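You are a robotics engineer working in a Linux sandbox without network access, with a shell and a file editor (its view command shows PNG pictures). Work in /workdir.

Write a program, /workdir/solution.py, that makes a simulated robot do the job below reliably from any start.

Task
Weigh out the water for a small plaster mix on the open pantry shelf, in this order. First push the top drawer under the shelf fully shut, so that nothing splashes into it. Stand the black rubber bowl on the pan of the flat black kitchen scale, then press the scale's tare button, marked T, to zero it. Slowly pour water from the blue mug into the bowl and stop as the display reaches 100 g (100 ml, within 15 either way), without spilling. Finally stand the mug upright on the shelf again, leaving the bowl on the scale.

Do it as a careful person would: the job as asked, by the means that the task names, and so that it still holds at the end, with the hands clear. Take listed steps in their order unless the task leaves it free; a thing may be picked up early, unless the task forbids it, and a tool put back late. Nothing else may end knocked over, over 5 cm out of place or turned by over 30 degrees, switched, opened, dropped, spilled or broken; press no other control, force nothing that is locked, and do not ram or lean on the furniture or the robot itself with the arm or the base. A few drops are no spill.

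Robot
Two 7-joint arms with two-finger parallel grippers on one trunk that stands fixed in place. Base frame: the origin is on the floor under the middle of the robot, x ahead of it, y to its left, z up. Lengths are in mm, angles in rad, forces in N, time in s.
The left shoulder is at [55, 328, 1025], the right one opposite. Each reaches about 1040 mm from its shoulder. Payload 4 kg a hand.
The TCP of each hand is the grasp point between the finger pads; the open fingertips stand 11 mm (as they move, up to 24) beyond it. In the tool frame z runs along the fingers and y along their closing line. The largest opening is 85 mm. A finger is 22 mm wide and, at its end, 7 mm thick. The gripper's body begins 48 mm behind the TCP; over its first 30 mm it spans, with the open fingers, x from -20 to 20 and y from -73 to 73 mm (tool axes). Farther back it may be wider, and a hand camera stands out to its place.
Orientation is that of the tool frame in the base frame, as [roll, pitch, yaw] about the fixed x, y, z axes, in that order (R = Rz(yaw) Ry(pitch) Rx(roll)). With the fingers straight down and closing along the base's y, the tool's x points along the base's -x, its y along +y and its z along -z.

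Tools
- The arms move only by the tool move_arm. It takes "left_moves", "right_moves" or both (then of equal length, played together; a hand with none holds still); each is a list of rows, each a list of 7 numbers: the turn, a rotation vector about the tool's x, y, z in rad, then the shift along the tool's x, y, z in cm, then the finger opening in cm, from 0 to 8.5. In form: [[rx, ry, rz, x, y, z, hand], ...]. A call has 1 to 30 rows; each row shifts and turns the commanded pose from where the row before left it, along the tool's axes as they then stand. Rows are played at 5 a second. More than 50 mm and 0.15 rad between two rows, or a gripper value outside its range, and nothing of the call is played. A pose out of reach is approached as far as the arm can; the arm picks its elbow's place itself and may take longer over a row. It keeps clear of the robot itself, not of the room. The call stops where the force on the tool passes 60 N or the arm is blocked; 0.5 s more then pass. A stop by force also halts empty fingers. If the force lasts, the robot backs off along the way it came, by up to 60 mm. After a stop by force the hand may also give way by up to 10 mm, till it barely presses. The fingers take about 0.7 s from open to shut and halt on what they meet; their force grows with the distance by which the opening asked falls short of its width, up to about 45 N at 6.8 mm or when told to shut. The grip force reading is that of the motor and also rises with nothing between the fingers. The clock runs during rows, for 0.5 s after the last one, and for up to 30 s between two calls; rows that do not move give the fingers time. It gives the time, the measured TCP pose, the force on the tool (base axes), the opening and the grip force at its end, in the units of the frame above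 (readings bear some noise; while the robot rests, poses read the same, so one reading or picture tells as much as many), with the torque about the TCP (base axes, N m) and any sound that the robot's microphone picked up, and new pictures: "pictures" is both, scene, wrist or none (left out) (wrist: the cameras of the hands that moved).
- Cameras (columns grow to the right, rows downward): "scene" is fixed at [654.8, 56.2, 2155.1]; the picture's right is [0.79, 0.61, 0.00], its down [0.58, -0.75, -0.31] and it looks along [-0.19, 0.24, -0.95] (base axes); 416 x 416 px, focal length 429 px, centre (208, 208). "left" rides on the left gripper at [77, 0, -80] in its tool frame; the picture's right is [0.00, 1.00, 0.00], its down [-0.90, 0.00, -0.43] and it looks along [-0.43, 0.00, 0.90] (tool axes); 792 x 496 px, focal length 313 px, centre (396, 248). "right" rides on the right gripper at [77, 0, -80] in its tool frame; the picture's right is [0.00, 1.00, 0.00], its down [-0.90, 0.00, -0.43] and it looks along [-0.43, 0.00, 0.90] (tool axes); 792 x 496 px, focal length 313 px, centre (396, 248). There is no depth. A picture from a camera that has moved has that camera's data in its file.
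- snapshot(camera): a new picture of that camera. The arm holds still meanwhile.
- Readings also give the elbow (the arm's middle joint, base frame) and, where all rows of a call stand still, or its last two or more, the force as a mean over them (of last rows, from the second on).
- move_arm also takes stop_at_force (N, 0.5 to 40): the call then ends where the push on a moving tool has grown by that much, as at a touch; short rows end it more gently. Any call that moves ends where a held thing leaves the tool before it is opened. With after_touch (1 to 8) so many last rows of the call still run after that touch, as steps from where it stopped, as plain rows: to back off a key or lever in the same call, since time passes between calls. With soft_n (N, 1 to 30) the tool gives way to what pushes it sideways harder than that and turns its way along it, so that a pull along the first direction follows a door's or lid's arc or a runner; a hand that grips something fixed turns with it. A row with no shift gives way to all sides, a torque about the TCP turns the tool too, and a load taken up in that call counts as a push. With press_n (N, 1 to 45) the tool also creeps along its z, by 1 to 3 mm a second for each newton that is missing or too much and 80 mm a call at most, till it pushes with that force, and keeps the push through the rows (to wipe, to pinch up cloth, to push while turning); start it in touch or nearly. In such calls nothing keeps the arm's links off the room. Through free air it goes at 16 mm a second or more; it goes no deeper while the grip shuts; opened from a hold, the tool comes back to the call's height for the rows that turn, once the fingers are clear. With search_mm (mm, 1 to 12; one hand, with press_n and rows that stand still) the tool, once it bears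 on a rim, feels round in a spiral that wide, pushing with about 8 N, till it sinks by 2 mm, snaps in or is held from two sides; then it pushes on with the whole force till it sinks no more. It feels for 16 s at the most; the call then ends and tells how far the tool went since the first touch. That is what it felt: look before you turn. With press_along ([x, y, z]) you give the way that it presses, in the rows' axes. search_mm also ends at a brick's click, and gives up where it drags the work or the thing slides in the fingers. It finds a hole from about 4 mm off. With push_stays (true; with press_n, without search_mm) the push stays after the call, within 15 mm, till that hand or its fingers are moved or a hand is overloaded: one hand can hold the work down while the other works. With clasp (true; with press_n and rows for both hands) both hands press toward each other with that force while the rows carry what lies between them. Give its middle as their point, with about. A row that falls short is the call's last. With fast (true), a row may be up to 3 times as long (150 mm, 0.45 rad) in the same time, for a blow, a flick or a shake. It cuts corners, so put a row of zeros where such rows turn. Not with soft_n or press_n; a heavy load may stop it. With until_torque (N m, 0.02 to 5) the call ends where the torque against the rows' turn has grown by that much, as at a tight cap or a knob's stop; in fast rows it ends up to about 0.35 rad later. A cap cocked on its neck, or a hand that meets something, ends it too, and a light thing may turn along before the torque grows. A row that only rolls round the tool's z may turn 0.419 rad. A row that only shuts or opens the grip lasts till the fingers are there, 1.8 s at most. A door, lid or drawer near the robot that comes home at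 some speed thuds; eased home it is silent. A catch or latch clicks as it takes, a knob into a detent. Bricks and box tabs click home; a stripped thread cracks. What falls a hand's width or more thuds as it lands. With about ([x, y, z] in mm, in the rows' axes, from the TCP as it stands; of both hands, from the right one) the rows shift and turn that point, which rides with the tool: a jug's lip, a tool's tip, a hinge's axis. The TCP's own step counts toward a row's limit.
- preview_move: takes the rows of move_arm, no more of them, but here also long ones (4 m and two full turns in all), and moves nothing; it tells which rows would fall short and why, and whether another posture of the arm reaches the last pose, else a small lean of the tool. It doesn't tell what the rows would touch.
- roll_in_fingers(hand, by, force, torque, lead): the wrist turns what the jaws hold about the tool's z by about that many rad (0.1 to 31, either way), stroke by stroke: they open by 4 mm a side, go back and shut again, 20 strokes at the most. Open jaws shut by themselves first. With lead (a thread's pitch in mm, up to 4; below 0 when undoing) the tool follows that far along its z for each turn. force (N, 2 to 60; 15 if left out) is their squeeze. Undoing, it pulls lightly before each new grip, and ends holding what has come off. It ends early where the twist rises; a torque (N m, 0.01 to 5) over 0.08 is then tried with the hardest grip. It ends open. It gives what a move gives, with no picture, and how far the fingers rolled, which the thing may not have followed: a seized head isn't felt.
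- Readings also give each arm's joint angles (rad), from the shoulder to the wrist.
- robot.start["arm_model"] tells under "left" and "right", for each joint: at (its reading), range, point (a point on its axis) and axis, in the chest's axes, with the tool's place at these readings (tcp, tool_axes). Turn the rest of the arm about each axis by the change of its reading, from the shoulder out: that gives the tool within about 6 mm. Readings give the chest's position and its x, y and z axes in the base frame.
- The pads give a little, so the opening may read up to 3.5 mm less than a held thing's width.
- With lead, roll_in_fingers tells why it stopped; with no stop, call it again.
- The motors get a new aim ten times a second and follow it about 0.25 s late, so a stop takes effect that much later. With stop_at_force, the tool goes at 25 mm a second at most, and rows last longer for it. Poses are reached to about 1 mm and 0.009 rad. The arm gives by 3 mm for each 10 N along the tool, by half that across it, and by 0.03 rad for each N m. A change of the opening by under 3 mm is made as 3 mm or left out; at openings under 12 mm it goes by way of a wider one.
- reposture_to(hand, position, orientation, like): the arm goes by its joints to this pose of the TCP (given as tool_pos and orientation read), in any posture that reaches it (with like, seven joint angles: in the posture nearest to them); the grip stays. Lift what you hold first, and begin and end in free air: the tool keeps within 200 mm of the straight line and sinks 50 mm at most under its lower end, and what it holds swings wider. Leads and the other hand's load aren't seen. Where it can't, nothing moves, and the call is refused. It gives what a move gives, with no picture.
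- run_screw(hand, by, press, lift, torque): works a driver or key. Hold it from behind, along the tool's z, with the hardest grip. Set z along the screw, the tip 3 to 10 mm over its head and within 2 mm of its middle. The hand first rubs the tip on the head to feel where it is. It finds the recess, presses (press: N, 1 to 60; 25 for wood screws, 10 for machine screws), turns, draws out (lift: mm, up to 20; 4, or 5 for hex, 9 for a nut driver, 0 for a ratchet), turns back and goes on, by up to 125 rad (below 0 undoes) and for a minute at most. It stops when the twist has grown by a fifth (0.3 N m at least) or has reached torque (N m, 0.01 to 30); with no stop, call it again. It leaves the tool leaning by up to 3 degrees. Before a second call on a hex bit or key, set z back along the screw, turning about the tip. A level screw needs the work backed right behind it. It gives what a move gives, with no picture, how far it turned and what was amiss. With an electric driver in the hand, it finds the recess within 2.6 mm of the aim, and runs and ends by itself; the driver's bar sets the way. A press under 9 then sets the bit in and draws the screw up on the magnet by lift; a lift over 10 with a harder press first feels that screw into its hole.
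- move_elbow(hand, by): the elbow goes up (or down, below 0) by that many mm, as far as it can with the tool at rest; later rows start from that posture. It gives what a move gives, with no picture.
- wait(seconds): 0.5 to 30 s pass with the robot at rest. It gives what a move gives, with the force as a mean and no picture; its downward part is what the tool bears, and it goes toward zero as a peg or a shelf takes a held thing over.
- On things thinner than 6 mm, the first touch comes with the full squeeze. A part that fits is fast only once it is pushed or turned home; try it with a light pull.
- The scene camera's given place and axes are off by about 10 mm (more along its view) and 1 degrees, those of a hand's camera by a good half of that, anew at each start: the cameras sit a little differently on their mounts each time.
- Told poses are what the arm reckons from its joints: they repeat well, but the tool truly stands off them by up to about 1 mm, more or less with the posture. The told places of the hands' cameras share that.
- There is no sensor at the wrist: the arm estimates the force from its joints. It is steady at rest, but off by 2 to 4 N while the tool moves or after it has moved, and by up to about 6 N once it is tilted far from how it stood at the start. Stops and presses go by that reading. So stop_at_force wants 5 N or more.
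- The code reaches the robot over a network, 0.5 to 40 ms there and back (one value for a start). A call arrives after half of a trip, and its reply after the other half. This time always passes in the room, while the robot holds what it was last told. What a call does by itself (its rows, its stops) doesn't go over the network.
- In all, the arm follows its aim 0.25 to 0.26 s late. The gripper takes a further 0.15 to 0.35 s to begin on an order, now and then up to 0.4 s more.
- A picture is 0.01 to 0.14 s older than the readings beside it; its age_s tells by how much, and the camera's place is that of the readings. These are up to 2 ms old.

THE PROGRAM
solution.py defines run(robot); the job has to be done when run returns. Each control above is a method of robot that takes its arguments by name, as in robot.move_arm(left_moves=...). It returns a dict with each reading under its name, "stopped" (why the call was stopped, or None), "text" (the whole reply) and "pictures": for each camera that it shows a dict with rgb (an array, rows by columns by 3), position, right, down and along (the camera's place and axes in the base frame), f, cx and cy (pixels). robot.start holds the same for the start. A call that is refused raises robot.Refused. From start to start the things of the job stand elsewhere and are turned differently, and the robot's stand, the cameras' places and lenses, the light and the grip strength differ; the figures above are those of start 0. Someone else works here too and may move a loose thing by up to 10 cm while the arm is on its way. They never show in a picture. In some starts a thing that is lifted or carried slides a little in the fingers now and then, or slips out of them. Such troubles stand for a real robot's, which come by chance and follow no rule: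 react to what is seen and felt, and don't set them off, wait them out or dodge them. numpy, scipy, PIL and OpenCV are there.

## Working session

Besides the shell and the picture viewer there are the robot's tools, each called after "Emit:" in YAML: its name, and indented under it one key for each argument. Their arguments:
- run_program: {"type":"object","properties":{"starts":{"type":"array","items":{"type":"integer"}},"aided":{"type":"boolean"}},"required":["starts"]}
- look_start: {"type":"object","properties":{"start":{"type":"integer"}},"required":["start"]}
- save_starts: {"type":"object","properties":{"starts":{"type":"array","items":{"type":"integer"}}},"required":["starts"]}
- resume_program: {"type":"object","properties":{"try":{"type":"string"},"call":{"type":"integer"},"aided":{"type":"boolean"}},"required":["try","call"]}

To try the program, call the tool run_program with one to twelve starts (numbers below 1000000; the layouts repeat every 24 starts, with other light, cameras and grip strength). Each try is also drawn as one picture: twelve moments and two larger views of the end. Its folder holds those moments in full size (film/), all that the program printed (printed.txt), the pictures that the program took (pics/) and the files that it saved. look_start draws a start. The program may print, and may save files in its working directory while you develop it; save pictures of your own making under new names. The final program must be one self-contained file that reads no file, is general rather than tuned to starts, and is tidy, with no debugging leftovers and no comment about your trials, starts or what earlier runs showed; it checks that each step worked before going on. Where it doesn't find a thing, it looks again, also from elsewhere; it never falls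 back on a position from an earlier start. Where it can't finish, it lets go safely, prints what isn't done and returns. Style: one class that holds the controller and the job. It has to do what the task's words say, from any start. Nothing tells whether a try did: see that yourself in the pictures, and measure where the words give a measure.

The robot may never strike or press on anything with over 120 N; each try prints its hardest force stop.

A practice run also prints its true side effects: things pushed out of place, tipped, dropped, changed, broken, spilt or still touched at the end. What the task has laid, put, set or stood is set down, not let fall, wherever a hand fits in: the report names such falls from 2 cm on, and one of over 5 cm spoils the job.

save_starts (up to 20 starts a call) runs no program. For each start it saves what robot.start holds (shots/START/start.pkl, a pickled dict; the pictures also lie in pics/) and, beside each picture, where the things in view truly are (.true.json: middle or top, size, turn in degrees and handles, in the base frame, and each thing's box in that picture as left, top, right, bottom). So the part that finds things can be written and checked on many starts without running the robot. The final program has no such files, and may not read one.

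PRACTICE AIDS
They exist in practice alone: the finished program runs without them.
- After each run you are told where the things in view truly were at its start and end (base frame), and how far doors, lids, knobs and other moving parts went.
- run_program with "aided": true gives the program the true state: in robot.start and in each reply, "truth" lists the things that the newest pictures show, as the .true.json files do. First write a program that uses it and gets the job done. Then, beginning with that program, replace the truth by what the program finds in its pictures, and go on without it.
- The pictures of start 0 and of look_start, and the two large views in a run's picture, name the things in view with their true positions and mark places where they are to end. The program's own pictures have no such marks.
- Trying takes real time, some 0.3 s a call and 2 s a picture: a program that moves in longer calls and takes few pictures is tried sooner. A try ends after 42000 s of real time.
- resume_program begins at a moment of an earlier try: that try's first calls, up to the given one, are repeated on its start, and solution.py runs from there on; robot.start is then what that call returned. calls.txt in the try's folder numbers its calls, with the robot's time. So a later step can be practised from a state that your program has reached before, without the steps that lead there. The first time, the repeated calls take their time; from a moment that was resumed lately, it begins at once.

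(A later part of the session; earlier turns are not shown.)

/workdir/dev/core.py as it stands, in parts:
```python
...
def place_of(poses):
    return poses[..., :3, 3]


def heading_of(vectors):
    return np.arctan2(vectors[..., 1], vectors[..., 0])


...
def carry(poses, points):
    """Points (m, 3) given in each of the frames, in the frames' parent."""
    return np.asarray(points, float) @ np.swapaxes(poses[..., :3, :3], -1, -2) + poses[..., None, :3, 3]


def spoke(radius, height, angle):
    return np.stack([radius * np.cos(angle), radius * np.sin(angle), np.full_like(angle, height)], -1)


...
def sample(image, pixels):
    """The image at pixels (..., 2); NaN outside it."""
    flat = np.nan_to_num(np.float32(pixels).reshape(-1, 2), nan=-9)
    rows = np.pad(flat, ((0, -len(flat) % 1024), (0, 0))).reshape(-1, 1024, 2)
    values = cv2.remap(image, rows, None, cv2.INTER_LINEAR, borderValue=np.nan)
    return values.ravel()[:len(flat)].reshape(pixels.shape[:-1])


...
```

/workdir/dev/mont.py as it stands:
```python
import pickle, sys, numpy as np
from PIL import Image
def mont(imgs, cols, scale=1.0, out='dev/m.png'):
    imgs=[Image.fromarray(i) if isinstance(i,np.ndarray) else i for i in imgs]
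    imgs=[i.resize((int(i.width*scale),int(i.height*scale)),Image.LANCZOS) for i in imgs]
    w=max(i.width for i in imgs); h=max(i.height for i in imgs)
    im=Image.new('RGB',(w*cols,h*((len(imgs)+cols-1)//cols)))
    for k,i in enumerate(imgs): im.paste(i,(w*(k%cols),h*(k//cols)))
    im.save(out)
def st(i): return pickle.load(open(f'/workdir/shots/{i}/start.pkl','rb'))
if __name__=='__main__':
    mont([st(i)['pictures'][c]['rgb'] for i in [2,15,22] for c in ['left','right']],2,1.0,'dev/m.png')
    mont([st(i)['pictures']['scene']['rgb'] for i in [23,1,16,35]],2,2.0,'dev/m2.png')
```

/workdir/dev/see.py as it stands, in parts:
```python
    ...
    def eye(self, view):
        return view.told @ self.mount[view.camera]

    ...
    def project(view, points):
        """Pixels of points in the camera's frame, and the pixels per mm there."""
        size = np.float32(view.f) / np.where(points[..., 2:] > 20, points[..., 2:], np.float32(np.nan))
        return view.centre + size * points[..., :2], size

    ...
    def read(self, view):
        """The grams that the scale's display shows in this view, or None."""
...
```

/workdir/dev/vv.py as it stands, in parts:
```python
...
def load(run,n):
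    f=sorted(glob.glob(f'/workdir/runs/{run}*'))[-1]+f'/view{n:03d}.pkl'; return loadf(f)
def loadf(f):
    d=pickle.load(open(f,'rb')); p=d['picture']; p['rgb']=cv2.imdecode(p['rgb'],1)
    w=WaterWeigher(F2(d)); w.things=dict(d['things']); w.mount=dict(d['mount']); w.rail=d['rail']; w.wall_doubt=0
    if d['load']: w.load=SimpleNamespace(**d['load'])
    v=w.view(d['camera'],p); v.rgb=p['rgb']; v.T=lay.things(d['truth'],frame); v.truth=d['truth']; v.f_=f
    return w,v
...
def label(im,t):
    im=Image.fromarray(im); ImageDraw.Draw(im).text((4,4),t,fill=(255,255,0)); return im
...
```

```bash
cd /workdir; cat dev/v0.py dev/lay.py; cat runs/012_start0/printed.txt | cut -c1-200 | head -150
```

```text
import sys,time,pickle,json; sys.path.insert(0,'/workdir/dev')
import lay
from mont import mont
exec(''.join(open(f'/workdir/dev/{n}.py').read() for n in ('core','see','job','seq')))
np.set_printoptions(precision=1, suppress=True, linewidth=200)
class Fake:
    def __init__(s,i): s.start=pickle.load(open(f'/workdir/shots/{i}/start.pkl','rb'))
def draw(w,view,rgb,items,z=2,mask=None):
    im=np.array(rgb)
    if mask: im=np.where(np.isnan(w.feature(view,mask))[...,None],im*0.6+(60,0,0),im).astype(np.uint8)
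    im=cv2.resize(im,None,fx=z,fy=z,interpolation=cv2.INTER_CUBIC)
    for name,pose in items:
        m,n,s,_=w.trace(view,name,pose[None])
        for p,q in zip(m[0],n[0]):
            if np.isfinite(p).all() and np.isfinite(q).all() and np.abs(p).max()<5000:
                p=(p+.5)*z-.5; cv2.line(im,tuple(np.int32(p*16)),tuple(np.int32((p+q*4)*16)),(255,255,0),1,cv2.LINE_AA,4)
    return im
def err(a,b):
    d=np.linalg.inv(a)@b; return np.r_[d[:3,3],np.degrees(turn_of(d))]
def oldpic(f):
    j=json.load(open(f[:-4]+'.json')); j['rgb']=cv2.imread(f)[...,::-1].copy(); return j
def oldview(w,f,width=85.2):
    p=oldpic(f); cam=f.split('_')[-1][:-4]; w.state=dict(w.state)
    if cam!='scene':
        axes=np.transpose([p['right'],p['down'],p['along']]); T=frame(p['position'],Rotation.from_matrix(axes).as_rotvec())@np.linalg.inv(CAMERA)
        w.state[cam+'_tool_pos']=T[:3,3]; w.state[cam+'_orientation']=Rotation.from_matrix(T[:3,:3]).as_euler('xyz'); w.state[cam+'_grip_width']=width
    v=w.view(cam,p)
    if cam!='scene': v.robot=[b for b in v.robot if len(b)>1]
    return v,p['rgb']
def pads(w,v):
    hand=v.camera; tool=v.told@np.linalg.inv(CAMERA); w.mount[hand]=np.eye(4)
    P=v.told@frame(np.column_stack(choices(np.arange(-12,13,1.5),np.arange(-12,13,1.5),np.arange(-20,21,2.5))))@np.linalg.inv(CAMERA)
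    p,s=w.search(v,'pads',P)
    p,q=w.align(v,'pads',p,(4,4,6,.005,.005,.005),pivot=p@CAMERA,reach=1.6)
    w.mount[hand]=np.linalg.inv(v.told)@tool@np.linalg.inv(p)@v.told
    return s,q,tool
import pickle, json, numpy as np
def truth(i):
    t={}
    for j in (i%24,i%24+24):
        for c in ['scene','left','right']:
            try: t.update({x['name']:x for x in json.load(open(f'/workdir/shots/{j}/pics/000_{c}.true.json'))['things']})
            except FileNotFoundError: pass
    return t
def things(t,frame):
    out={}
    if 'top pantry drawer' in t:
        d=t['top pantry drawer']; a=-np.array(d['axis']); a/=np.linalg.norm(a); yaw=np.arctan2(a[1],a[0])-np.pi/2
        U=np.array([np.cos(yaw),np.sin(yaw),0]); c=np.array(d['handles'][0])+a*(219+d['now'])-U*13.1; c[2]=1034
        out['bay']=frame(c,(0,0,yaw))
    if 'rubber bowl' in t:
        b=t['rubber bowl']; out['bowl']=frame([*b['centre'][:2],b['foot_top_z'][0]])
    if 'mug' in t:
        m=t['mug']; a=np.radians(m['yaw']); out['mug']=frame([m['centre'][0]-19*np.cos(a),m['centre'][1]-19*np.sin(a),m['foot_top_z'][0]],(0,0,a))
    if 'kitchen scale' in t:
        s=t['kitchen scale']; out['scale']=frame([*s['centre'][:2],1034],(0,0,np.radians(s['yaw'])))
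    elif 'kitchen scale pan' in t:
        s=t['kitchen scale pan']; out['scale']=frame([*s['top'][:2],1034],(0,0,np.radians(s['yaw'])))@frame((0,-18,0))
    return out
[    1|  0.0]   v1 scene bay (0.75,) 0.73 [-10.9 -11.2  -0.3   0.2  -0.2  -0.5]
[    1|  0.0]   mount left [3.8 5.9 6.9] [ 0.1 -0.1 -0.1] 0.81
[    1|  0.0]   mount right [-3.   2.9  4.7] [0.4 0.4 0.2] 0.64
[   33| 24.7] == measure_bay
[   33| 24.7] PLAN lookout_ways left 1.6 [ -81.8 -374.8  292.1] veer 56 dip 33 []
[   49| 38.6] PLAN lookout_ways right 0.6 [  75.  -373.9  292.1] veer -19 dip 33 []
[   67| 54.1]   v4 left bay (0.61,) 0.6 [-3.8 11.1  0.   0.   0.   0.4]
[   67| 54.1]   v5 right bay (0.8,) 0.8 [ 3.  -2.2  0.   0.   0.   0.5]
[   67| 54.1]   v4 rail -361.0
[   67| 54.1]   v5 rail -361.0
[   67| 54.1] == survey
[   67| 54.1]   v6 scene bay (0.64,) 0.61 [-11.2 -11.   -1.    0.2  -0.3  -0.6]
[   67| 54.1]   v6 rail -333.0
[   68| 54.1]   v6 scene mug True (0.62,) q0.55 [-106.1 -194.4    0. ] err [0.2 5.2 0. ] 3.1deg
[   68| 54.1]   v6 scene scale True (1.0,) q0.97 [109.7 -80.8   0. ] err [3.5 7.4 0. ] 0.7deg
[   68| 54.1]   v6 scene bowl True (1.0,) q0.38 [448.3 -68.2   0. ] err [ 3.3 10.9  0. ]
[   68| 54.1] == shut_drawer
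[   69| 54.1] PLAN drawer_ways right 1.0 [  -0.  -244.8  -76.9] veer -18 dip 25 []
[   83| 66.9]   grip right 0.0 32.0
[  100| 73.4]   feel right 12 True [   1.  -258.2  -75.1] to go 43.4 F [1.2, -2.7, -1.3] ['heard: click']
[  116| 85.9] == survey
[  116| 85.9]   v7 scene bay (0.61,) 0.58 [-0.8  3.   1.7  0.2 -0.2  0.4]
[  117| 85.9]   v7 scene mug True (0.63, 0.62) qNone [-106.1 -194.4    0. ] err [0.2 5.2 0. ] 3.1deg
[  117| 85.9]   v7 scene scale True (1.0, 1.0) qNone [109.7 -80.8   0. ] err [3.5 7.4 0. ] 0.7deg
[  117| 85.9]   v7 scene bowl True (1.0, 1.0) qNone [448.3 -68.2   0. ] err [ 3.3 10.9  0. ]
[  117| 85.9] == place_bowl
[  118| 85.9] PLAN bowl_ways left 3.5 [401.7 -34.9  56.2] veer 3 dip 50 []
[  131| 97.3]   v8 left mug False (0.0, 0.0) qNone  
[  131| 97.3]   v8 left scale False (0.07, 0.07) qNone  
[  131| 97.3]   v8 left bowl True (0.81, 0.81) q0.36 [443.3 -75.3   0. ] err [-1.6  3.8  0. ]
[  131| 97.3]   bay 0.21 err [-0.4  4.1  0. ] 0.5deg
[  131| 97.3] PLAN bowl_ways left 2.7 [396.8 -41.8  56.2] veer 3 dip 50 []
[  136|101.7]   feel left 12 False [374.8 -60.9  90.3] to go 0.2 F [1.0, -1.9, 1.9] []
[  138|102.7]   v9 left mug False (0.0, 0.0) qNone  
[  138|102.7]   v9 left scale False (0.0, 0.0) qNone  
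[  138|102.7]   v9 left bowl True (0.79, 0.79) q0.47 [443.  -75.9   0. ] err [-2.   3.2  0. ]
[  138|102.7]   bay 0.07 err [-0.4  4.1  0. ] 0.5deg
[  141|106.2]   feel left 10 False [396.7 -41.7  56.3] to go 0.7 F [1.2, -2.5, 1.1] []
[  143|107.5]   grip left 7.2 44.7
[  160|117.0]   v10 left scale False (0.17, 0.17) qNone  
[  165|120.0]   feel left 6 True [ 69.  -21.1  74.5] to go 30.4 F [1.3, -1.2, 1.9] []
[  172|126.0]   v11 left mug False (0.0, 0.0) qNone  
[  172|126.0]   v11 left scale False (0.47, 0.48) qNone  
[  172|126.0]   v11 left bowl True (0.72, 0.73) q0.17 [107.6 -54.4  18. ] err [0.5 9.1 0. ]
[  172|126.0]   bay 0.17 err [-0.4  4.1  0. ] 0.5deg
[  180|132.8] == survey
[  180|132.8]   v12 scene bay (0.66,) 0.62 [-0.4  3.1  1.7  0.2 -0.2  0.4]
[  181|132.8]   v12 scene mug True (0.63, 0.63) qNone [-106.1 -194.4    0. ] err [0.2 5.2 0. ] 3.1deg
[  181|132.8]   v12 scene scale True (0.91, 0.91) qNone [109.7 -80.8   0. ] err [3.5 7.4 0. ] 0.7deg
[  181|132.8]   v12 scene bowl True (0.77, 0.78) qNone [107.6 -54.4  18. ] err [0.5 9.1 0. ]
[  181|132.8] == tare
[  181|132.8] PLAN tare_ways left 1.1 [ 160.9 -170.4   40.7] veer 0 dip 55 []
[  189|140.4]   grip left 0.0 35.9
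[  191|141.4]   v13 left mug False (0.0, 0.0) qNone  
[  191|141.4]   v13 left scale False (0.22, 0.22) qNone  
[  191|141.4]   v13 left bowl True (0.89, 0.88) q0.37 [104.4 -65.5  18. ] err [-2.6 -2.   0. ]
setback: the scale is not where it was
[  198|147.8] == survey
[  199|147.8]   v14 scene bay (0.66,) 0.61 [-0.4  3.6  0.4  0.2 -0.1  0.5]
[  199|147.8]   v14 scene mug True (0.62, 0.62) qNone [-106.1 -194.4    0. ] err [0.2 5.2 0. ] 3.1deg
[  200|147.8]   v14 scene scale True (0.9, 0.91) qNone [109.7 -80.8   0. ] err [3.5 7.4 0. ] 0.7deg
[  200|147.8]   v14 scene bowl True (0.75, 0.6) qNone [104.4 -65.5  18. ] err [-2.6 -2.   0. ]
[  200|147.8] == tare
[  200|147.8] PLAN tare_ways left 1.6 [ 164.3 -167.8   41.3] veer 15 dip 65 []
[  208|156.5]   grip left 0.0 36.4
[  211|157.5]   v15 left mug False (0.03, 0.08) qNone  
[  211|157.5]   v15 left scale True (0.4, 0.4) q0.37 [106.3 -87.1   0. ] err [0.2 1.1 0. ] 0.2deg
[  211|157.5]   v15 left bowl True (0.88, 0.87) q0.33 [104.  -61.6  18. ] err [-3.   1.8  0. ]
[  211|157.5]   bay 0.01 err [-0.4  4.1  0. ] 0.5deg
[  211|157.5] PLAN tare_ways left 1.1 [ 156.8 -177.1   40.7] veer 0 dip 55 []
[  221|165.1]   feel left 12 False [ 156.7 -177.3   59.3] to go 0.5 F [2.1, -0.3, 0.9] []
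[  223|166.1]   v16 left mug False (0.0, 0.0) qNone  
[  223|166.1]   v16 left scale False (0.24, 0.22) qNone  
[  223|166.1]   v16 left bowl False (0.48, 0.47) qNone  
setback: the scale is not where it was
[  232|173.4] == survey
[  232|173.4]   v17 scene bay (0.66,) 0.61 [-0.5  3.5  0.5  0.2 -0.1  0.4]
[  233|173.4]   v17 scene mug True (0.61, 0.61) qNone [-106.1 -194.4    0. ] err [0.2 5.2 0. ] 3.1deg
[  233|173.4]   v17 scene scale True (0.91, 0.91) qNone [106.3 -87.1   0. ] err [0.2 1.1 0. ] 0.2deg
[  233|173.4]   v17 scene bowl True (0.76, 0.76) qNone [104.  -61.6  18. ] err [-3.   1.8  0. ]
[  233|173.4] == tare
[  233|173.4] PLAN tare_ways left 1.7 [ 156.  -175.9   40.7] veer -15 dip 55 []
[  242|180.5]   grip left 0.0 36.0
[  244|181.6]   v18 left mug False (0.0, 0.0) qNone  
[  244|181.6]   v18 left scale False (0.2, 0.2) qNone  
[  244|181.6]   v18 left bowl True (0.82, 0.83) q0.3 [104.8 -65.9  18. ] err [-2.2 -2.5  0. ]
setback: the scale is not where it was
[  251|188.5] == survey
[  252|188.5]   v19 scene bay (0.66,) 0.62 [-0.9  3.1  1.1  0.2 -0.2  0.4]
[  252|188.5]   v19 scene mug True (0.62, 0.62) qNone [-106.1 -194.4    0. ] err [0.2 5.2 0. ] 3.1deg
[  253|188.5]   v19 scene scale True (0.91, 0.91) qNone [106.3 -87.1   0. ] err [0.2 1.1 0. ] 0.2deg
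[  253|188.5]   v19 scene bowl True (0.78, 0.52) q0.43 [109.4 -44.6  18. ] err [ 2.2 18.9  0. ]
[  253|188.5] == place_bowl
[  253|188.5] PLAN bowl_ways left 1.3 [ 60.  -15.6  74.9] veer -17 dip 59 []
[  263|197.5]   v20 left mug False (0.0, 0.0) qNone  
[  264|197.5]   v20 left scale False (0.29, 0.3) qNone  
[  264|197.5]   v20 left bowl True (0.62, 0.62) q0.4 [110.9 -63.2  18. ] err [3.9 0.3 0. ]
[  264|197.5]   bay 0.05 err [-0.4  4.1  0. ] 0.5deg
[  264|197.5] PLAN bowl_ways left 1.1 [ 62.1 -33.2  74.9] veer -17 dip 59 []
[  269|201.3]   feel left 12 False [ 46.  -48.6 113.1] to go 0.9 F [-0.1, -0.3, -0.1] []
[  270|202.4]   v21 left mug False (0.0, 0.0) qNone  
[  271|202.4]   v21 left scale False (0.35, 0.32) qNone  
[  271|202.4]   v21 left bowl True (0.71, 0.72) q0.42 [111.6 -64.   18. ] err [ 4.6 -0.5  0. ]
[  271|202.4]   bay 0.0 err [-0.4  4.1  0. ] 0.5deg
[  280|210.5] == survey
[  280|210.5]   v22 scene bay (0.66,) 0.64 [-0.   4.1 -0.2  0.2 -0.1  0.5]
[  281|210.5]   v22 scene mug True (0.62, 0.62) qNone [-106.1 -194.4    0. ] err [0.2 5.2 0. ] 3.1deg
[  281|210.5]   v22 scene scale True (0.93, 0.92) qNone [106.3 -87.1   0. ] err [0.2 1.1 0. ] 0.2deg
[  281|210.5]   v22 scene bowl True (0.81, 0.59) q0.33 [137.5 -68.1  18. ] err [30.6 -4.4  0. ]
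[  281|210.5] == place_bowl
[  281|210.5] PLAN bowl_ways left 1.1 [ 90.1 -36.1  74.9] veer -17 dip 59 []
[  292|218.7]   v23 left mug False (0.0, 0.0) qNone  
[  292|218.7]   v23 left scale False (0.32, 0.32) qNone  
[  292|218.7]   v23 left bowl True (0.71, 0.43) q0.44 [110.5 -64.1  18. ] err [ 3.5 -0.6  0. ]
[  292|218.7]   bay 0.06 err [-0.4  4.1  0. ] 0.5deg
[  292|218.7] PLAN bowl_ways left 1.1 [ 143.6 -110.8   74.9] veer 2 dip 59 []
[  298|223.9]   feel left 12 False [ 130.4 -128.4  113. ] to go 1.4 F [0.6, -0.1, 1.4] []
[  300|224.9]   v24 left mug False (0.0, 0.0) qNone  
[  300|224.9]   v24 left scale False (0.35, 0.34) qNone  
[  300|224.9]   v24 left bowl True (0.72, 0.73) q0.36 [105.8 -59.5  18. ] err [-1.2  4.   0. ]
[  300|224.9]   bay 0.03 err [-0.4  4.1  0. ] 0.5deg
[  308|232.8] == survey
[  309|232.8]   v25 scene bay (0.66,) 0.62 [-0.7  2.9  1.6  0.1 -0.1  0.4]
[  309|232.8]   v25 scene mug True (0.62, 0.62) qNone [-106.1 -194.4    0. ] err [0.2 5.2 0. ] 3.1deg
[  310|232.8]   v25 scene scale True (0.9, 0.9) qNone [106.3 -87.1   0. ] err [0.2 1.1 0. ] 0.2deg
[  310|232.8]   v25 scene bowl True (0.77, 0.73) qNone [105.8 -59.5  18. ] err [-1.2  4.   0. ]
[  310|232.8] == tare
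[  310|232.8] PLAN tare_ways left 1.7 [ 160.5 -174.7   41.3] veer 30 dip 65 []
[  319|241.5]   grip left 0.0 36.3
[  321|242.5]   v26 left mug False (0.27, 0.27) qNone  
[  322|242.5]   v26 left scale True (0.58, 0.59) q0.58 [105.9 -86.8   0. ] err [-0.2  1.4  0. ] 0.1deg
[  322|242.5]   v26 left bowl True (0.7, 0.73) q0.33 [105.1 -66.4  18. ] err [-1.9 -2.9  0. ]
[  322|242.5]   bay 0.01 err [-0.4  4.1  0. ] 0.5deg
[  322|242.5] PLAN tare_ways left 1.8 [ 159.7 -186.6   37.4] veer 46 dip 35 []
[  331|249.1]   feel left 12 False [ 160.4 -187.    55.5] to go 1.2 F [1.6, -3.3, -0.1] []
[  333|250.2]   v27 left mug False (0.0, 0.0) qNone  
[  333|250.2]   v27 left scale True (0.46, 0.46) q0.45 [106.3 -87.1   0. ] err [0.2 1.1 0. ] 0.2deg
[  334|250.2]   v27 left bowl True (0.69, 0.69) q0.58 [110.  -70.8  18. ] err [ 3.1 -7.3  0. ]
[  334|250.2]   bay 0.03 err [-0.4  4.1  0. ] 0.5deg
[  340|254.1]   feel left 8 True [ 161.4 -188.    42.2] to go 7.4 F [2.6, -2.2, 4.1] ['heard: click']
[  349|260.3]   v28 left mug False (0.16, 0.16) qNone  
[  349|260.3]   v28 left scale True (0.69, 0.7) q0.55 [102.1 -86.7   0. ] err [0.1 4.8 0. ] 0.2deg
[  349|260.3]   v28 left bowl True (0.77, 0.76) q0.27 [100.6 -68.3  18. ] err [-2.2 -1.6  0. ]
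[  349|260.3]   bay 0.49 err [4.2 8.  0. ] 0.1deg
[  349|260.3]   v28 READ 0 (0.96,) 
[  356|267.3] == survey
[  357|267.3]   v29 scene bay (0.66,) 0.62 [-0.6  3.4  0.6  0.2 -0.1  0.4]
[  357|267.3]   v29 scene mug True (0.6, 0.6) qNone [-109.5 -198.9    0. ] err [0.2 5.2 0. ] 3.1deg
[  358|267.3]   v29 scene scale True (0.9, 0.9) qNone [102.1 -86.7   0. ] err [0.1 4.8 0. ] 0.2deg
[  358|267.3]   v29 scene bowl True (0.76, 0.5) q0.33 [139.1 -65.8  18. ] err [36.4  1.   0. ]
```

```bash
cd /workdir; cat runs/012_start3/printed.txt | cut -c1-200 | head -190
```

```text
[    0|  0.0]   v1 scene bay (0.71,) 0.79 [-26.4  -4.4 -17.5   0.3   0.2  -0.3]
[    1|  0.0]   mount left [3.8 5.5 5.7] [ 0.1 -0.   0.2] 0.89
[    1|  0.0]   mount right [  2.3   5.9 -22.8] [ 0.2  0.1 -0.2] 0.68
[   30| 26.0] == measure_bay
[   30| 26.0] PLAN lookout_ways left 0.6 [ -75.  -373.9  292.1] veer 34 dip 33 []
[   45| 39.0] PLAN lookout_ways right 0.6 [  75.  -373.9  292.1] veer -37 dip 33 []
[   63| 54.7]   v4 left bay (0.77,) 0.76 [ 3.2  5.4  0.   0.   0.  -0.1]
[   63| 54.7]   v5 right bay (0.8,) 0.78 [-11.4   1.1   0.    0.    0.   -0.8]
[   63| 54.7]   v4 rail -357.0
[   63| 54.7]   v5 rail -357.0
[   63| 54.7] == survey
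[   64| 54.7]   v6 scene bay (0.7,) 0.79 [-26.4  -4.4 -17.6   0.3   0.2  -0.3]
[   64| 54.7]   v6 rail -357.0
[   64| 54.7]   v6 scene mug True (0.47,) q0.55 [-398.4  -40.5    0. ] err [-4.9  4.7  0. ] -1.8deg
[   65| 54.7]   v6 scene scale True (1.0,) q1.0 [   3.4 -167.4    0. ] err [-0.2  1.8  0. ] -0.2deg
[   65| 54.7]   v6 scene bowl True (1.0,) q0.79 [382.4  -9.    0. ] err [-0.9  2.1  0. ]
[   65| 54.7] == shut_drawer
[   65| 54.7] PLAN drawer_ways right 1.5 [-180.  -244.8  -76.9] veer -46 dip 25 []
[   80| 67.2]   grip right 0.0 24.1
[   98| 75.2]   feel right 12 True [-180.4 -258.2  -77.5] to go 43.4 F [0.4, 0.5, 0.0] []
[  101| 76.3]   feel right 12 True [-180.3 -258.3  -76.7] to go 43.5 F [0.2, 0.7, 0.5] []
[  105| 77.6]   feel right 20 True [-180.4 -258.3  -77.1] to go 43.5 F [-0.9, 0.7, 0.1] []
[  108| 78.9]   feel right 20 True [-179.4 -258.2  -76.9] to go 43.4 F [-3.1, -0.2, 0.3] []
[  112| 80.4]   feel right 30 True [-179.7 -258.2  -76.8] to go 43.4 F [-4.5, -1.5, 0.9] []
[  117| 82.1]   feel right 40 True [-179.4 -258.2  -76.7] to go 43.4 F [-6.0, -1.9, 1.5] []
[  131| 93.8] == survey
[  131| 93.8]   v7 scene bay (0.82,) 0.77 [-3.5  3.1 -0.3  0.2  0.2 -0.4]
[  132| 93.8]   v7 scene mug True (0.47, 0.47) qNone [-398.4  -40.5    0. ] err [-4.9  4.7  0. ] -1.8deg
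[  132| 93.8]   v7 scene scale True (1.0, 1.0) qNone [   3.4 -167.4    0. ] err [-0.2  1.8  0. ] -0.2deg
[  132| 93.8]   v7 scene bowl True (1.0, 1.0) qNone [382.4  -9.    0. ] err [-0.9  2.1  0. ]
[  132| 93.8] == place_bowl
[  133| 93.8] PLAN bowl_ways right 1.9 [325.1  -9.1  56.2] veer -12 dip 50 []
[  144|104.0]   v8 right mug False (0.0, 0.0) qNone  
[  144|104.0]   v8 right scale False (0.1, 0.08) qNone  
[  144|104.0]   v8 right bowl True (0.83, 0.83) q0.43 [377.3 -14.8   0. ] err [-4.9 -0.2  0. ]
[  144|104.0]   bay 0.29 err [-2.9  7.2  0. ] -0.6deg
[  144|104.0] PLAN bowl_ways right 1.4 [321.8 -29.   56.9] veer -1 dip 59 []
[  149|108.9]   feel right 12 False [320.6 -51.7  95.1] to go 1.0 F [-0.7, 0.1, 0.7] []
[  151|109.9]   v9 right mug False (0.0, 0.0) qNone  
[  151|109.9]   v9 right scale False (0.0, 0.0) qNone  
[  151|109.9]   v9 right bowl True (0.76, 0.76) q0.42 [383.3 -13.9   0. ] err [1.1 0.6 0. ]
[  151|109.9]   bay 0.14 err [-2.9  7.2  0. ] -0.6deg
[  155|113.3]   feel right 10 False [327.1 -28.   56.8] to go 0.7 F [0.4, -0.2, -0.5] []
[  157|114.7]   grip right 5.2 27.8
setback: the vessel slipped from the fingers
[  178|128.2] == survey
[  179|128.2]   v10 scene bay (0.78,) 0.74 [-3.5  3.1  0.8  0.1  0.2 -0.4]
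[  179|128.2]   v10 scene mug True (0.49, 0.49) qNone [-399.5  -45.     0. ] err [-4.9  4.7  0. ] -1.8deg
[  180|128.2]   v10 scene scale True (1.0, 1.0) qNone [   2.5 -171.4    0. ] err [-0.2  1.8  0. ] -0.2deg
[  180|128.2]   v10 scene bowl True (1.0, -0.35) q0.82 [218.9 -66.7   0. ] err [-0.7  6.4  0. ]
[  180|128.2] == place_bowl
[  180|128.2] PLAN bowl_ways right 1.4 [168.1 -93.2  56.9] veer -1 dip 59 []
[  194|137.3]   v11 right mug False (0.0, 0.0) qNone  
[  195|137.3]   v11 right scale True (0.79, 0.79) q0.7 [  -0.2 -174.7    0. ] err [-2.9 -1.4  0. ] 0.0deg
[  195|137.3]   v11 right bowl True (0.83, 0.83) q0.47 [219.6 -72.4   0. ] err [-0.1  0.7  0. ]
[  195|137.3]   bay 0.2 err [-2.9  7.2  0. ] -0.6deg
[  195|137.3] PLAN bowl_ways right 1.2 [168.8 -98.9  56.9] veer -1 dip 59 []
[  200|141.4]   feel right 12 False [ 174.  -121.9   94.8] to go 1.1 F [-0.8, 0.5, 0.5] []
[  203|142.4]   v12 right mug False (0.0, 0.0) qNone  
[  203|142.4]   v12 right scale False (0.4, 0.4) qNone  
[  203|142.4]   v12 right bowl True (0.78, 0.78) q0.56 [220.1 -72.3   0. ] err [0.4 0.8 0. ]
[  203|142.4]   bay 0.01 err [-2.9  7.2  0. ] -0.6deg
[  208|145.8]   feel right 10 False [169.3 -99.1  56.4] to go 0.6 F [0.2, -0.6, -0.4] []
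[  210|147.2]   grip right 5.2 28.4
setback: the vessel slipped from the fingers
[  230|160.7] == survey
[  231|160.7]   v13 scene bay (0.83,) 0.79 [-2.2  6.9  0.4  0.2  0.2 -0.5]
[  231|160.7]   v13 scene mug True (0.45, 0.45) qNone [-399.5  -45.     0. ] err [-4.9  4.7  0. ] -1.8deg
[  232|160.7]   v13 scene scale True (1.0, 1.0) qNone [  -0.2 -174.7    0. ] err [-2.9 -1.4  0. ] 0.0deg
[  232|160.7]   v13 scene bowl True (1.0, 0.12) q0.76 [184.6 -79.7   0. ] err [-1.2  6.8  0. ]
[  232|160.7] == place_bowl
[  232|160.7] PLAN bowl_ways right 1.6 [ 237.6 -101.5   56.9] veer -14 dip 59 []
[  247|170.8]   v14 right mug False (0.0, 0.0) qNone  
[  247|170.8]   v14 right scale False (0.3, 0.29) qNone  
[  247|170.8]   v14 right bowl True (0.84, 0.84) q0.42 [184.2 -83.4   0. ] err [-1.7  3.1  0. ]
[  247|170.8]   bay 0.14 err [-2.9  7.2  0. ] -0.6deg
[  247|170.8] PLAN bowl_ways right 1.1 [240.9 -75.7  56.9] veer 16 dip 59 []
[  254|176.0]   feel right 12 False [250.3 -96.2  96. ] to go 0.7 F [0.2, -0.1, 0.3] []
[  256|177.1]   v15 right mug False (0.0, 0.0) qNone  
[  256|177.1]   v15 right scale False (0.32, 0.32) qNone  
[  256|177.1]   v15 right bowl True (0.78, 0.78) q0.47 [188.6 -86.5   0. ] err [ 2.7 -0.1  0. ]
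[  256|177.1]   bay 0.0 err [-2.9  7.2  0. ] -0.6deg
[  261|180.5]   feel right 10 False [245.4 -78.1  57. ] to go 0.7 F [0.2, 0.2, 0.5] []
[  263|181.6]   grip right 6.6 29.4
[  275|188.8]   v16 right scale False (0.26, 0.23) qNone  
[  281|191.8]   feel right 6 True [  56.6 -147.3   75.1] to go 30.2 F [0.6, -0.1, 0.7] []
[  289|198.1]   v17 right mug False (0.26, 0.26) qNone  
[  289|198.1]   v17 right scale False (0.63, 0.6) qNone  
[  290|198.1]   v17 right bowl True (0.81, 0.84) q0.4 [  -4.4 -157.1   18. ] err [-4.9  0.2  0. ]
[  290|198.1]   bay 0.0 err [-2.9  7.2  0. ] -0.6deg
[  297|203.7] == survey
[  297|203.7]   v18 scene bay (0.82,) 0.78 [-2.4  7.   0.9  0.1  0.2 -0.6]
[  298|203.7]   v18 scene mug True (0.44, 0.44) qNone [-399.5  -45.     0. ] err [-4.9  4.7  0. ] -1.8deg
[  298|203.7]   v18 scene scale True (0.89, 0.9) qNone [  -0.2 -174.7    0. ] err [-2.9 -1.4  0. ] 0.0deg
[  298|203.7]   v18 scene bowl True (0.75, 0.68) qNone [  -4.4 -157.1   18. ] err [-4.9  0.2  0. ]
[  298|203.7] == tare
[  298|203.7] PLAN tare_ways right 1.1 [  56.3 -261.3   41.3] veer 0 dip 65 []
[  309|212.9]   grip right 0.0 24.1
[  311|213.9]   v19 right mug False (0.0, 0.0) qNone  
[  311|213.9]   v19 right scale True (0.69, 0.69) q0.72 [   1.6 -174.9    0. ] err [-1.2 -1.7  0. ] -0.4deg
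[  311|213.9]   v19 right bowl False (0.64, 0.59) qNone  
[  311|213.9]   bay 0.0 err [-2.9  7.2  0. ] -0.6deg
[  311|213.9] PLAN tare_ways right 1.0 [  57.1 -262.2   41.3] veer -15 dip 65 []
[  319|219.5]   feel right 12 False [  56.  -262.9   60.3] to go 1.3 F [0.2, 0.0, 0.6] []
[  321|220.5]   v20 right mug False (0.0, 0.0) qNone  
[  321|220.5]   v20 right scale True (0.57, 0.56) q0.52 [   2.1 -175.2    0. ] err [-0.7 -2.   0. ] -0.5deg
[  321|220.5]   v20 right bowl False (0.53, 0.48) qNone  
[  321|220.5]   bay 0.0 err [-2.9  7.2  0. ] -0.6deg
[  327|224.5]   feel right 8 True [  56.4 -263.5   46.5] to go 7.7 F [0.1, 0.0, 3.7] ['heard: click']
[  335|230.0]   v21 right mug False (0.0, 0.0) qNone  
[  335|230.0]   v21 right scale True (0.77, 0.77) q0.77 [   1.1 -175.1    0. ] err [-1.6 -1.9  0. ] -0.4deg
[  335|230.0]   v21 right bowl False (0.59, 0.59) qNone  
[  335|230.0]   bay 0.0 err [-2.9  7.2  0. ] -0.6deg
[  335|230.0]   v21 READ 0 (0.96,) 
[  341|235.1] == survey
[  341|235.1]   v22 scene bay (0.83,) 0.78 [-2.5  7.   0.6  0.1  0.2 -0.5]
[  342|235.1]   v22 scene mug True (0.44, 0.44) qNone [-399.5  -45.     0. ] err [-4.9  4.7  0. ] -1.8deg
[  342|235.1]   v22 scene scale True (0.93, 0.91) qNone [   1.1 -175.1    0. ] err [-1.6 -1.9  0. ] -0.4deg
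[  342|235.1]   v22 scene bowl True (0.74, 0.69) qNone [  -4.4 -157.1   18. ] err [-4.9  0.2  0. ]
[  342|235.1] == pour
[  343|235.1] PLAN pour_ways left 8.4 [-399.5  -45.    50. ] veer 12 dip 20 [-40, -15]
[  358|247.8]   v23 left mug True (0.74, 0.74) q0.67 [-396.9  -42.5    0. ] err [-0.7  2.   0. ] 8.8deg
[  358|247.8]   v23 left scale False (0.0, 0.0) qNone  
[  358|247.8]   v23 left bowl False (0.0, 0.0) qNone  
[  358|247.8]   bay 0.35 err [-1.5  3.2  0. ] -0.4deg
[  359|247.8] PLAN pour_ways left 7.1 [-396.9  -42.5   50. ] veer 12 dip 20 [-30, -30]
[  366|253.9]   feel left 12 False [-379.2 -101.3   71.7] to go 0.8 F [5.8, 0.7, -0.2] []
[  368|255.0]   v24 left mug True (0.63, 0.63) q0.77 [-396.7  -43.     0. ] err [-0.5  1.4  0. ] -1.9deg
[  368|255.0]   v24 left scale False (0.0, 0.0) qNone  
[  368|255.0]   v24 left bowl False (0.0, 0.0) qNone  
[  368|255.0]   bay 0.2 err [-1.5  3.2  0. ] -0.4deg
[  373|259.2]   feel left 10 False [-396.4  -43.4   50.1] to go 0.5 F [2.8, 0.4, -0.9] []
[  376|260.8]   grip left 77.7 30.0
[  376|260.8] PLAN <lambda> right 3.1 [ 126.9 -319.7   76. ] veer 39 dip 46 []
[  393|270.1]   v25 right mug False (0.0, 0.0) qNone  
[  393|270.1]   v25 right scale True (0.79, 0.8) q0.5 [  -1.3 -169.5    0. ] err [-2.1 -0.3  0. ] 0.7deg
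[  393|270.1]   v25 right bowl False (0.63, 0.4) qNone  
[  393|270.1]   bay 0.0 err [-1.5  3.2  0. ] -0.4deg
[  393|270.1]   v25 READ 0 (0.97,) tilt 0.0
[  403|275.5]   v26 gauge 0.5 [-0.3 -0.4  0.6] [-0.4 -0.   0. ] w 77.7 (array([ 1.1, -0.5,  0.6]), 0, np.float64(0.2))
[  424|283.2]   v27 gauge 0.57 [ 0.5 -0.4 -0.2] [-0.1 -0.2  0. ] w 77.7 (array([ 0.5, -1.1,  1. ]), 1, np.float64(0.3))
[  430|286.1]   v28 READ 0 (0.99,) tilt 12.0
setback: dev stop
[  430|286.1] == put_back
[  438|289.5]   v29 gauge 0.57 [ 0.1 -0.  -0.1] [-0.1 -0.1  0. ] w 77.7 (array([ 0.4, -1.1,  1.1]), 1, np.float64(0.2))
[  459|297.2]   v30 gauge 0.48 [-0.7  0.7 -1.2] [0.6 1.1 0. ] w 77.3 (array([ 2.3, -1.7,  1. ]), 2, np.float64(1.5))
[  467|301.6]   feel left 6 True [-396.5  -44.6   51.9] to go 31.1 F [5.4, 1.2, -3.8] []
[  489|321.4] == survey
[  490|321.4]   v31 scene bay (0.83,) 0.77 [-2.2  7.1  0.8  0.1  0.2 -0.5]
[  491|321.4]   v31 scene mug True (0.54, 0.54) qNone [-396.6  -44.3    0. ] err [0.9 1.6 0. ] -4.8deg
[  491|321.4]   v31 scene scale True (0.95, 0.96) qNone [  -1.3 -169.5    0. ] err [-2.1 -0.3  0. ] 0.7deg
[  491|321.4]   v31 scene bowl True (0.81, 0.68) qNone [  -6.3 -153.1   18. ] err [-4.9  0.2  0. ]
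the display last showed 0 g
[  491|321.4] END setbacks 3
```

```bash
cd /workdir; python3 dev/vv.py 2 0.95 012_start0:11,13,16,20 012_start3:19,25; cat dev/mont.py
```

```text
import pickle, sys, numpy as np
from PIL import Image
def mont(imgs, cols, scale=1.0, out='dev/m.png'):
    imgs=[Image.fromarray(i) if isinstance(i,np.ndarray) else i for i in imgs]
    imgs=[i.resize((int(i.width*scale),int(i.height*scale)),Image.LANCZOS) for i in imgs]
    w=max(i.width for i in imgs); h=max(i.height for i in imgs)
    im=Image.new('RGB',(w*cols,h*((len(imgs)+cols-1)//cols)))
    for k,i in enumerate(imgs): im.paste(i,(w*(k%cols),h*(k//cols)))
    im.save(out)
def st(i): return pickle.load(open(f'/workdir/shots/{i}/start.pkl','rb'))
if __name__=='__main__':
    mont([st(i)['pictures'][c]['rgb'] for i in [2,15,22] for c in ['left','right']],2,1.0,'dev/m.png')
    mont([st(i)['pictures']['scene']['rgb'] for i in [23,1,16,35]],2,2.0,'dev/m2.png')
```

View /workdir/dev/m.png

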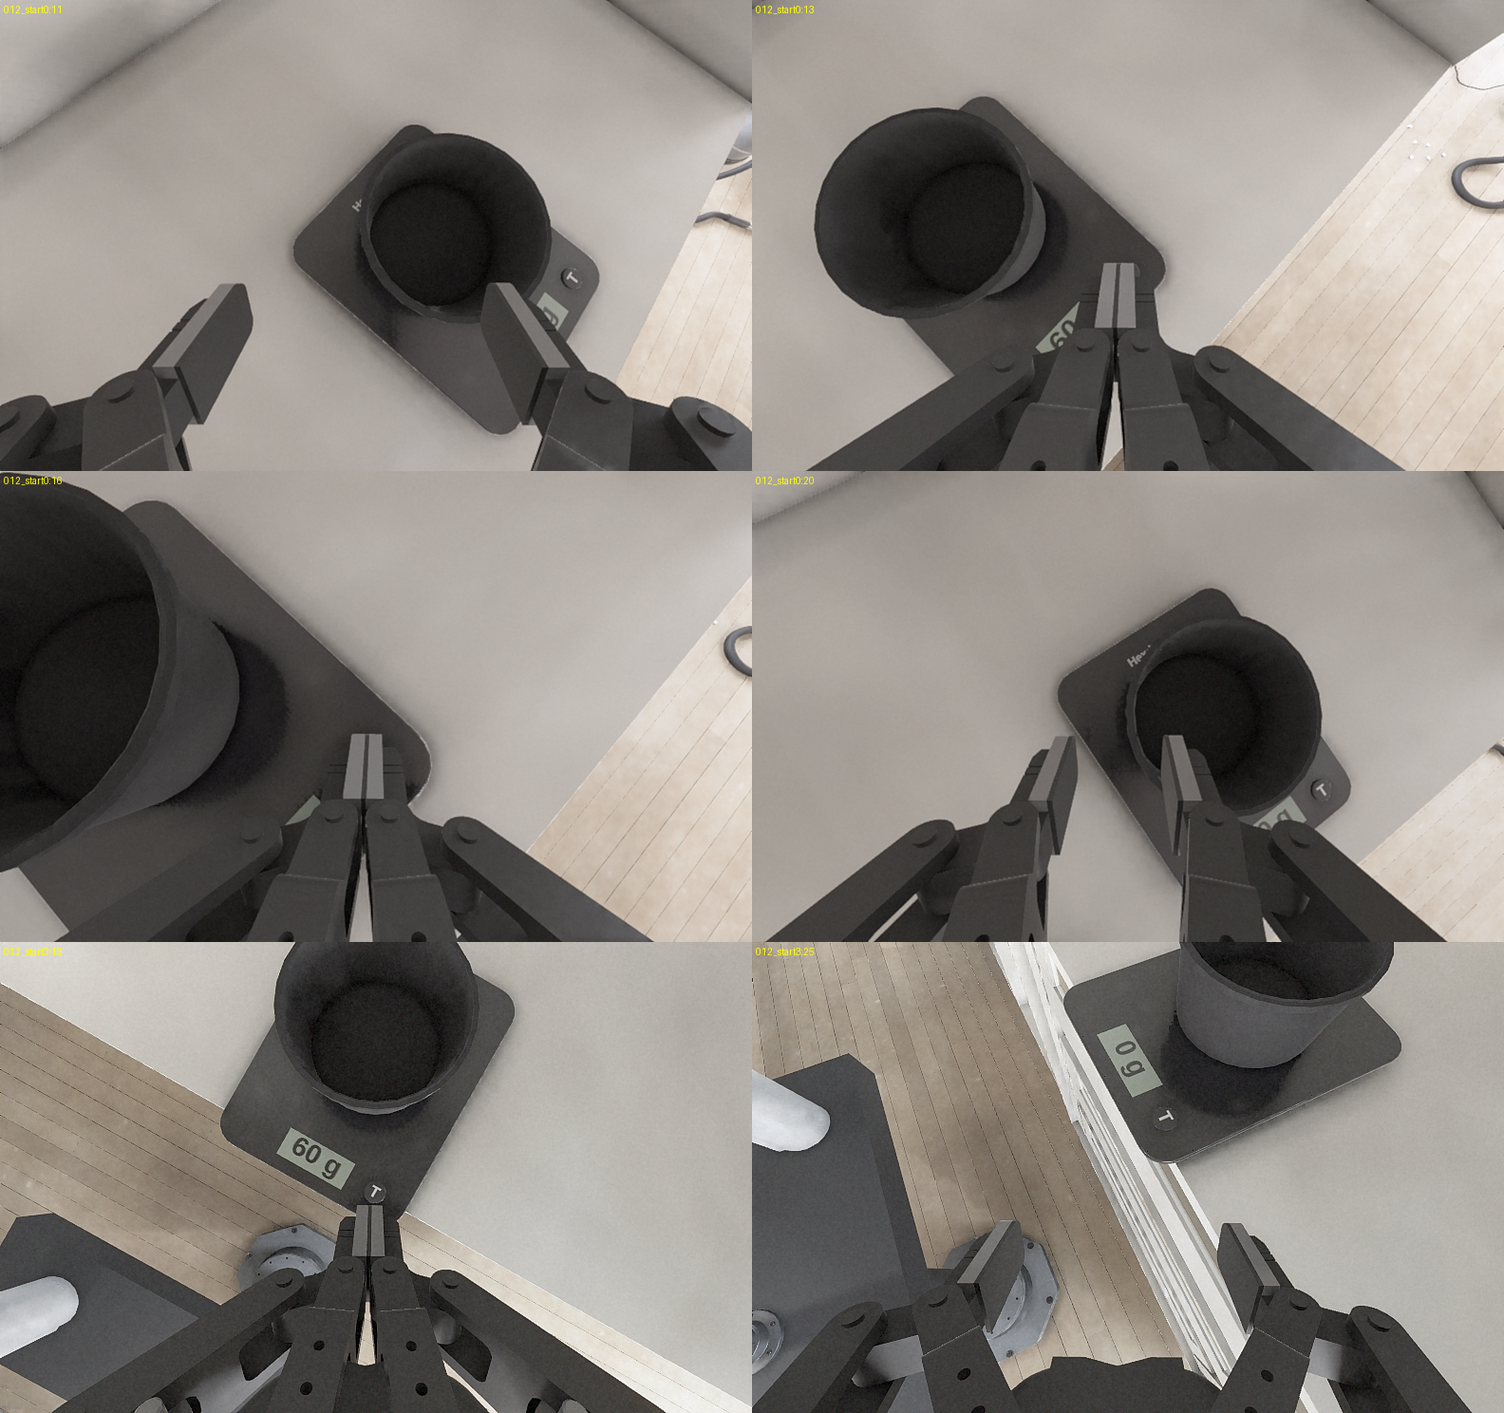

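```bash
cd /workdir; cp dev/see.py dev/see_v2.py; cp dev/core.py dev/core_v2.py; cp dev/seq.py dev/seq_v2.py; cp dev/job.py dev/job_v2.py
python3 - <<'E'
import json
for t in json.load(open('/workdir/shots/3/pics/000_scene.true.json'))['things']: print(t)
E
cat > dev/b1.py <<'E'
exec(open('/workdir/dev/vv.py').read())
# radial profile round the true bowl at rim height, hand views
import matplotlib; matplotlib.use('Agg')
fs=[f for r in ('012_start0','012_start3','012_start15') for f in sorted(glob.glob(f'/workdir/runs/{r}/view*.pkl'))]
ims=[]
for f in fs:
    w,v=loadf(f)
    if v.camera=='scene' or 'bowl' not in v.T or w.load and w.load.name=='bowl': continue
    B=v.T['bowl']; eye=carry(np.linalg.inv(B),[place_of(w.eye(v))])[0]
    if np.linalg.norm(eye)>330 or B[2,3]<1045: continue
    a=heading_of(eye)+np.linspace(-np.pi,np.pi,360); r=np.arange(40,80,.25)
    P=np.stack([spoke(x,59,a) for x in r]); px=w.project(v,carry(np.linalg.inv(w.eye(v))@B,P))[0]
    im=sample(v.dark,px)
    if np.isnan(im).mean()>.6: continue
    g=np.uint8(np.clip((2.6-np.nan_to_num(im))/2.0,0,1)*255); g=np.dstack([g]*3); g[88,::4]=(255,0,0); g[70,::4]=(0,255,0)
    ims.append(label(g,f.split('/')[-2][4:]+f[-7:-4]))
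print(len(ims)); mont(ims[:32],4,1.0,'/workdir/dev/m.png')
E
python3 dev/b1.py 2>&1 | tail -3
```

```text
{'name': 'top pantry drawer', 'centre': [718.0, -35.0, 805.0], 'handles': [[474.0, -35.0, 954.0]], 'moves': 'slides', 'axis': [-1.0, 0.0, 0.0], 'now': 100.0, 'shut_open': [0.0, 430.0], 'box': [124, 81, 319, 243]}
{'name': 'rubber bowl', 'centre': [782.0, -401.0, 1064.0], 'size': [120.0, 117.0, 60.0], 'yaw': -17.0, 'tilt': 0, 'foot_top_z': [1034.0, 1094.0], 'box': [49, 120, 93, 161]}
{'name': 'kitchen scale pan', 'top': [645.0, -20.0, 1052.0], 'size': [146.0, 140.0], 'yaw': -90.0}
{'name': 'kitchen scale tare button', 'centre': [541.0, -75.0, 1053.0], 'handles': [[541.0, -75.0, 1055.0]], 'moves': 'slides', 'axis': [0.0, 0.0, -1.0], 'now': -0.0, 'shut_open': [0.0, 2.0]}
{'name': 'mug', 'centre': [770.0, 387.0, 1081.0], 'size': [116.0, 78.0, 95.0], 'yaw': 35.0, 'tilt': 0, 'foot_top_z': [1034.0, 1129.0], 'handles': [[814.0, 418.0, 1089.0]], 'box': [251, 284, 283, 326]}
{'name': 'pantry shelf', 'top': [796.0, -21.0, 1034.0], 'size': [920.0, 440.0], 'yaw': -90.0}
{'name': 'kitchen scale', 'centre': [627.0, -20.0, 1043.0], 'size': [170.0, 220.0, 18.0], 'yaw': -90.0, 'tilt': 0, 'foot_top_z': [1034.0, 1052.0], 'box': [153, 143, 233, 222]}
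    import matplotlib; matplotlib.use('Agg')
    ^^^^^^^^^^^^^^^^^
ModuleNotFoundError: No module named 'matplotlib'
```

```bash
cd /workdir; sed -i '/matplotlib/d' dev/b1.py; python3 dev/b1.py 2>&1 | tail -3
```

```text
49
```

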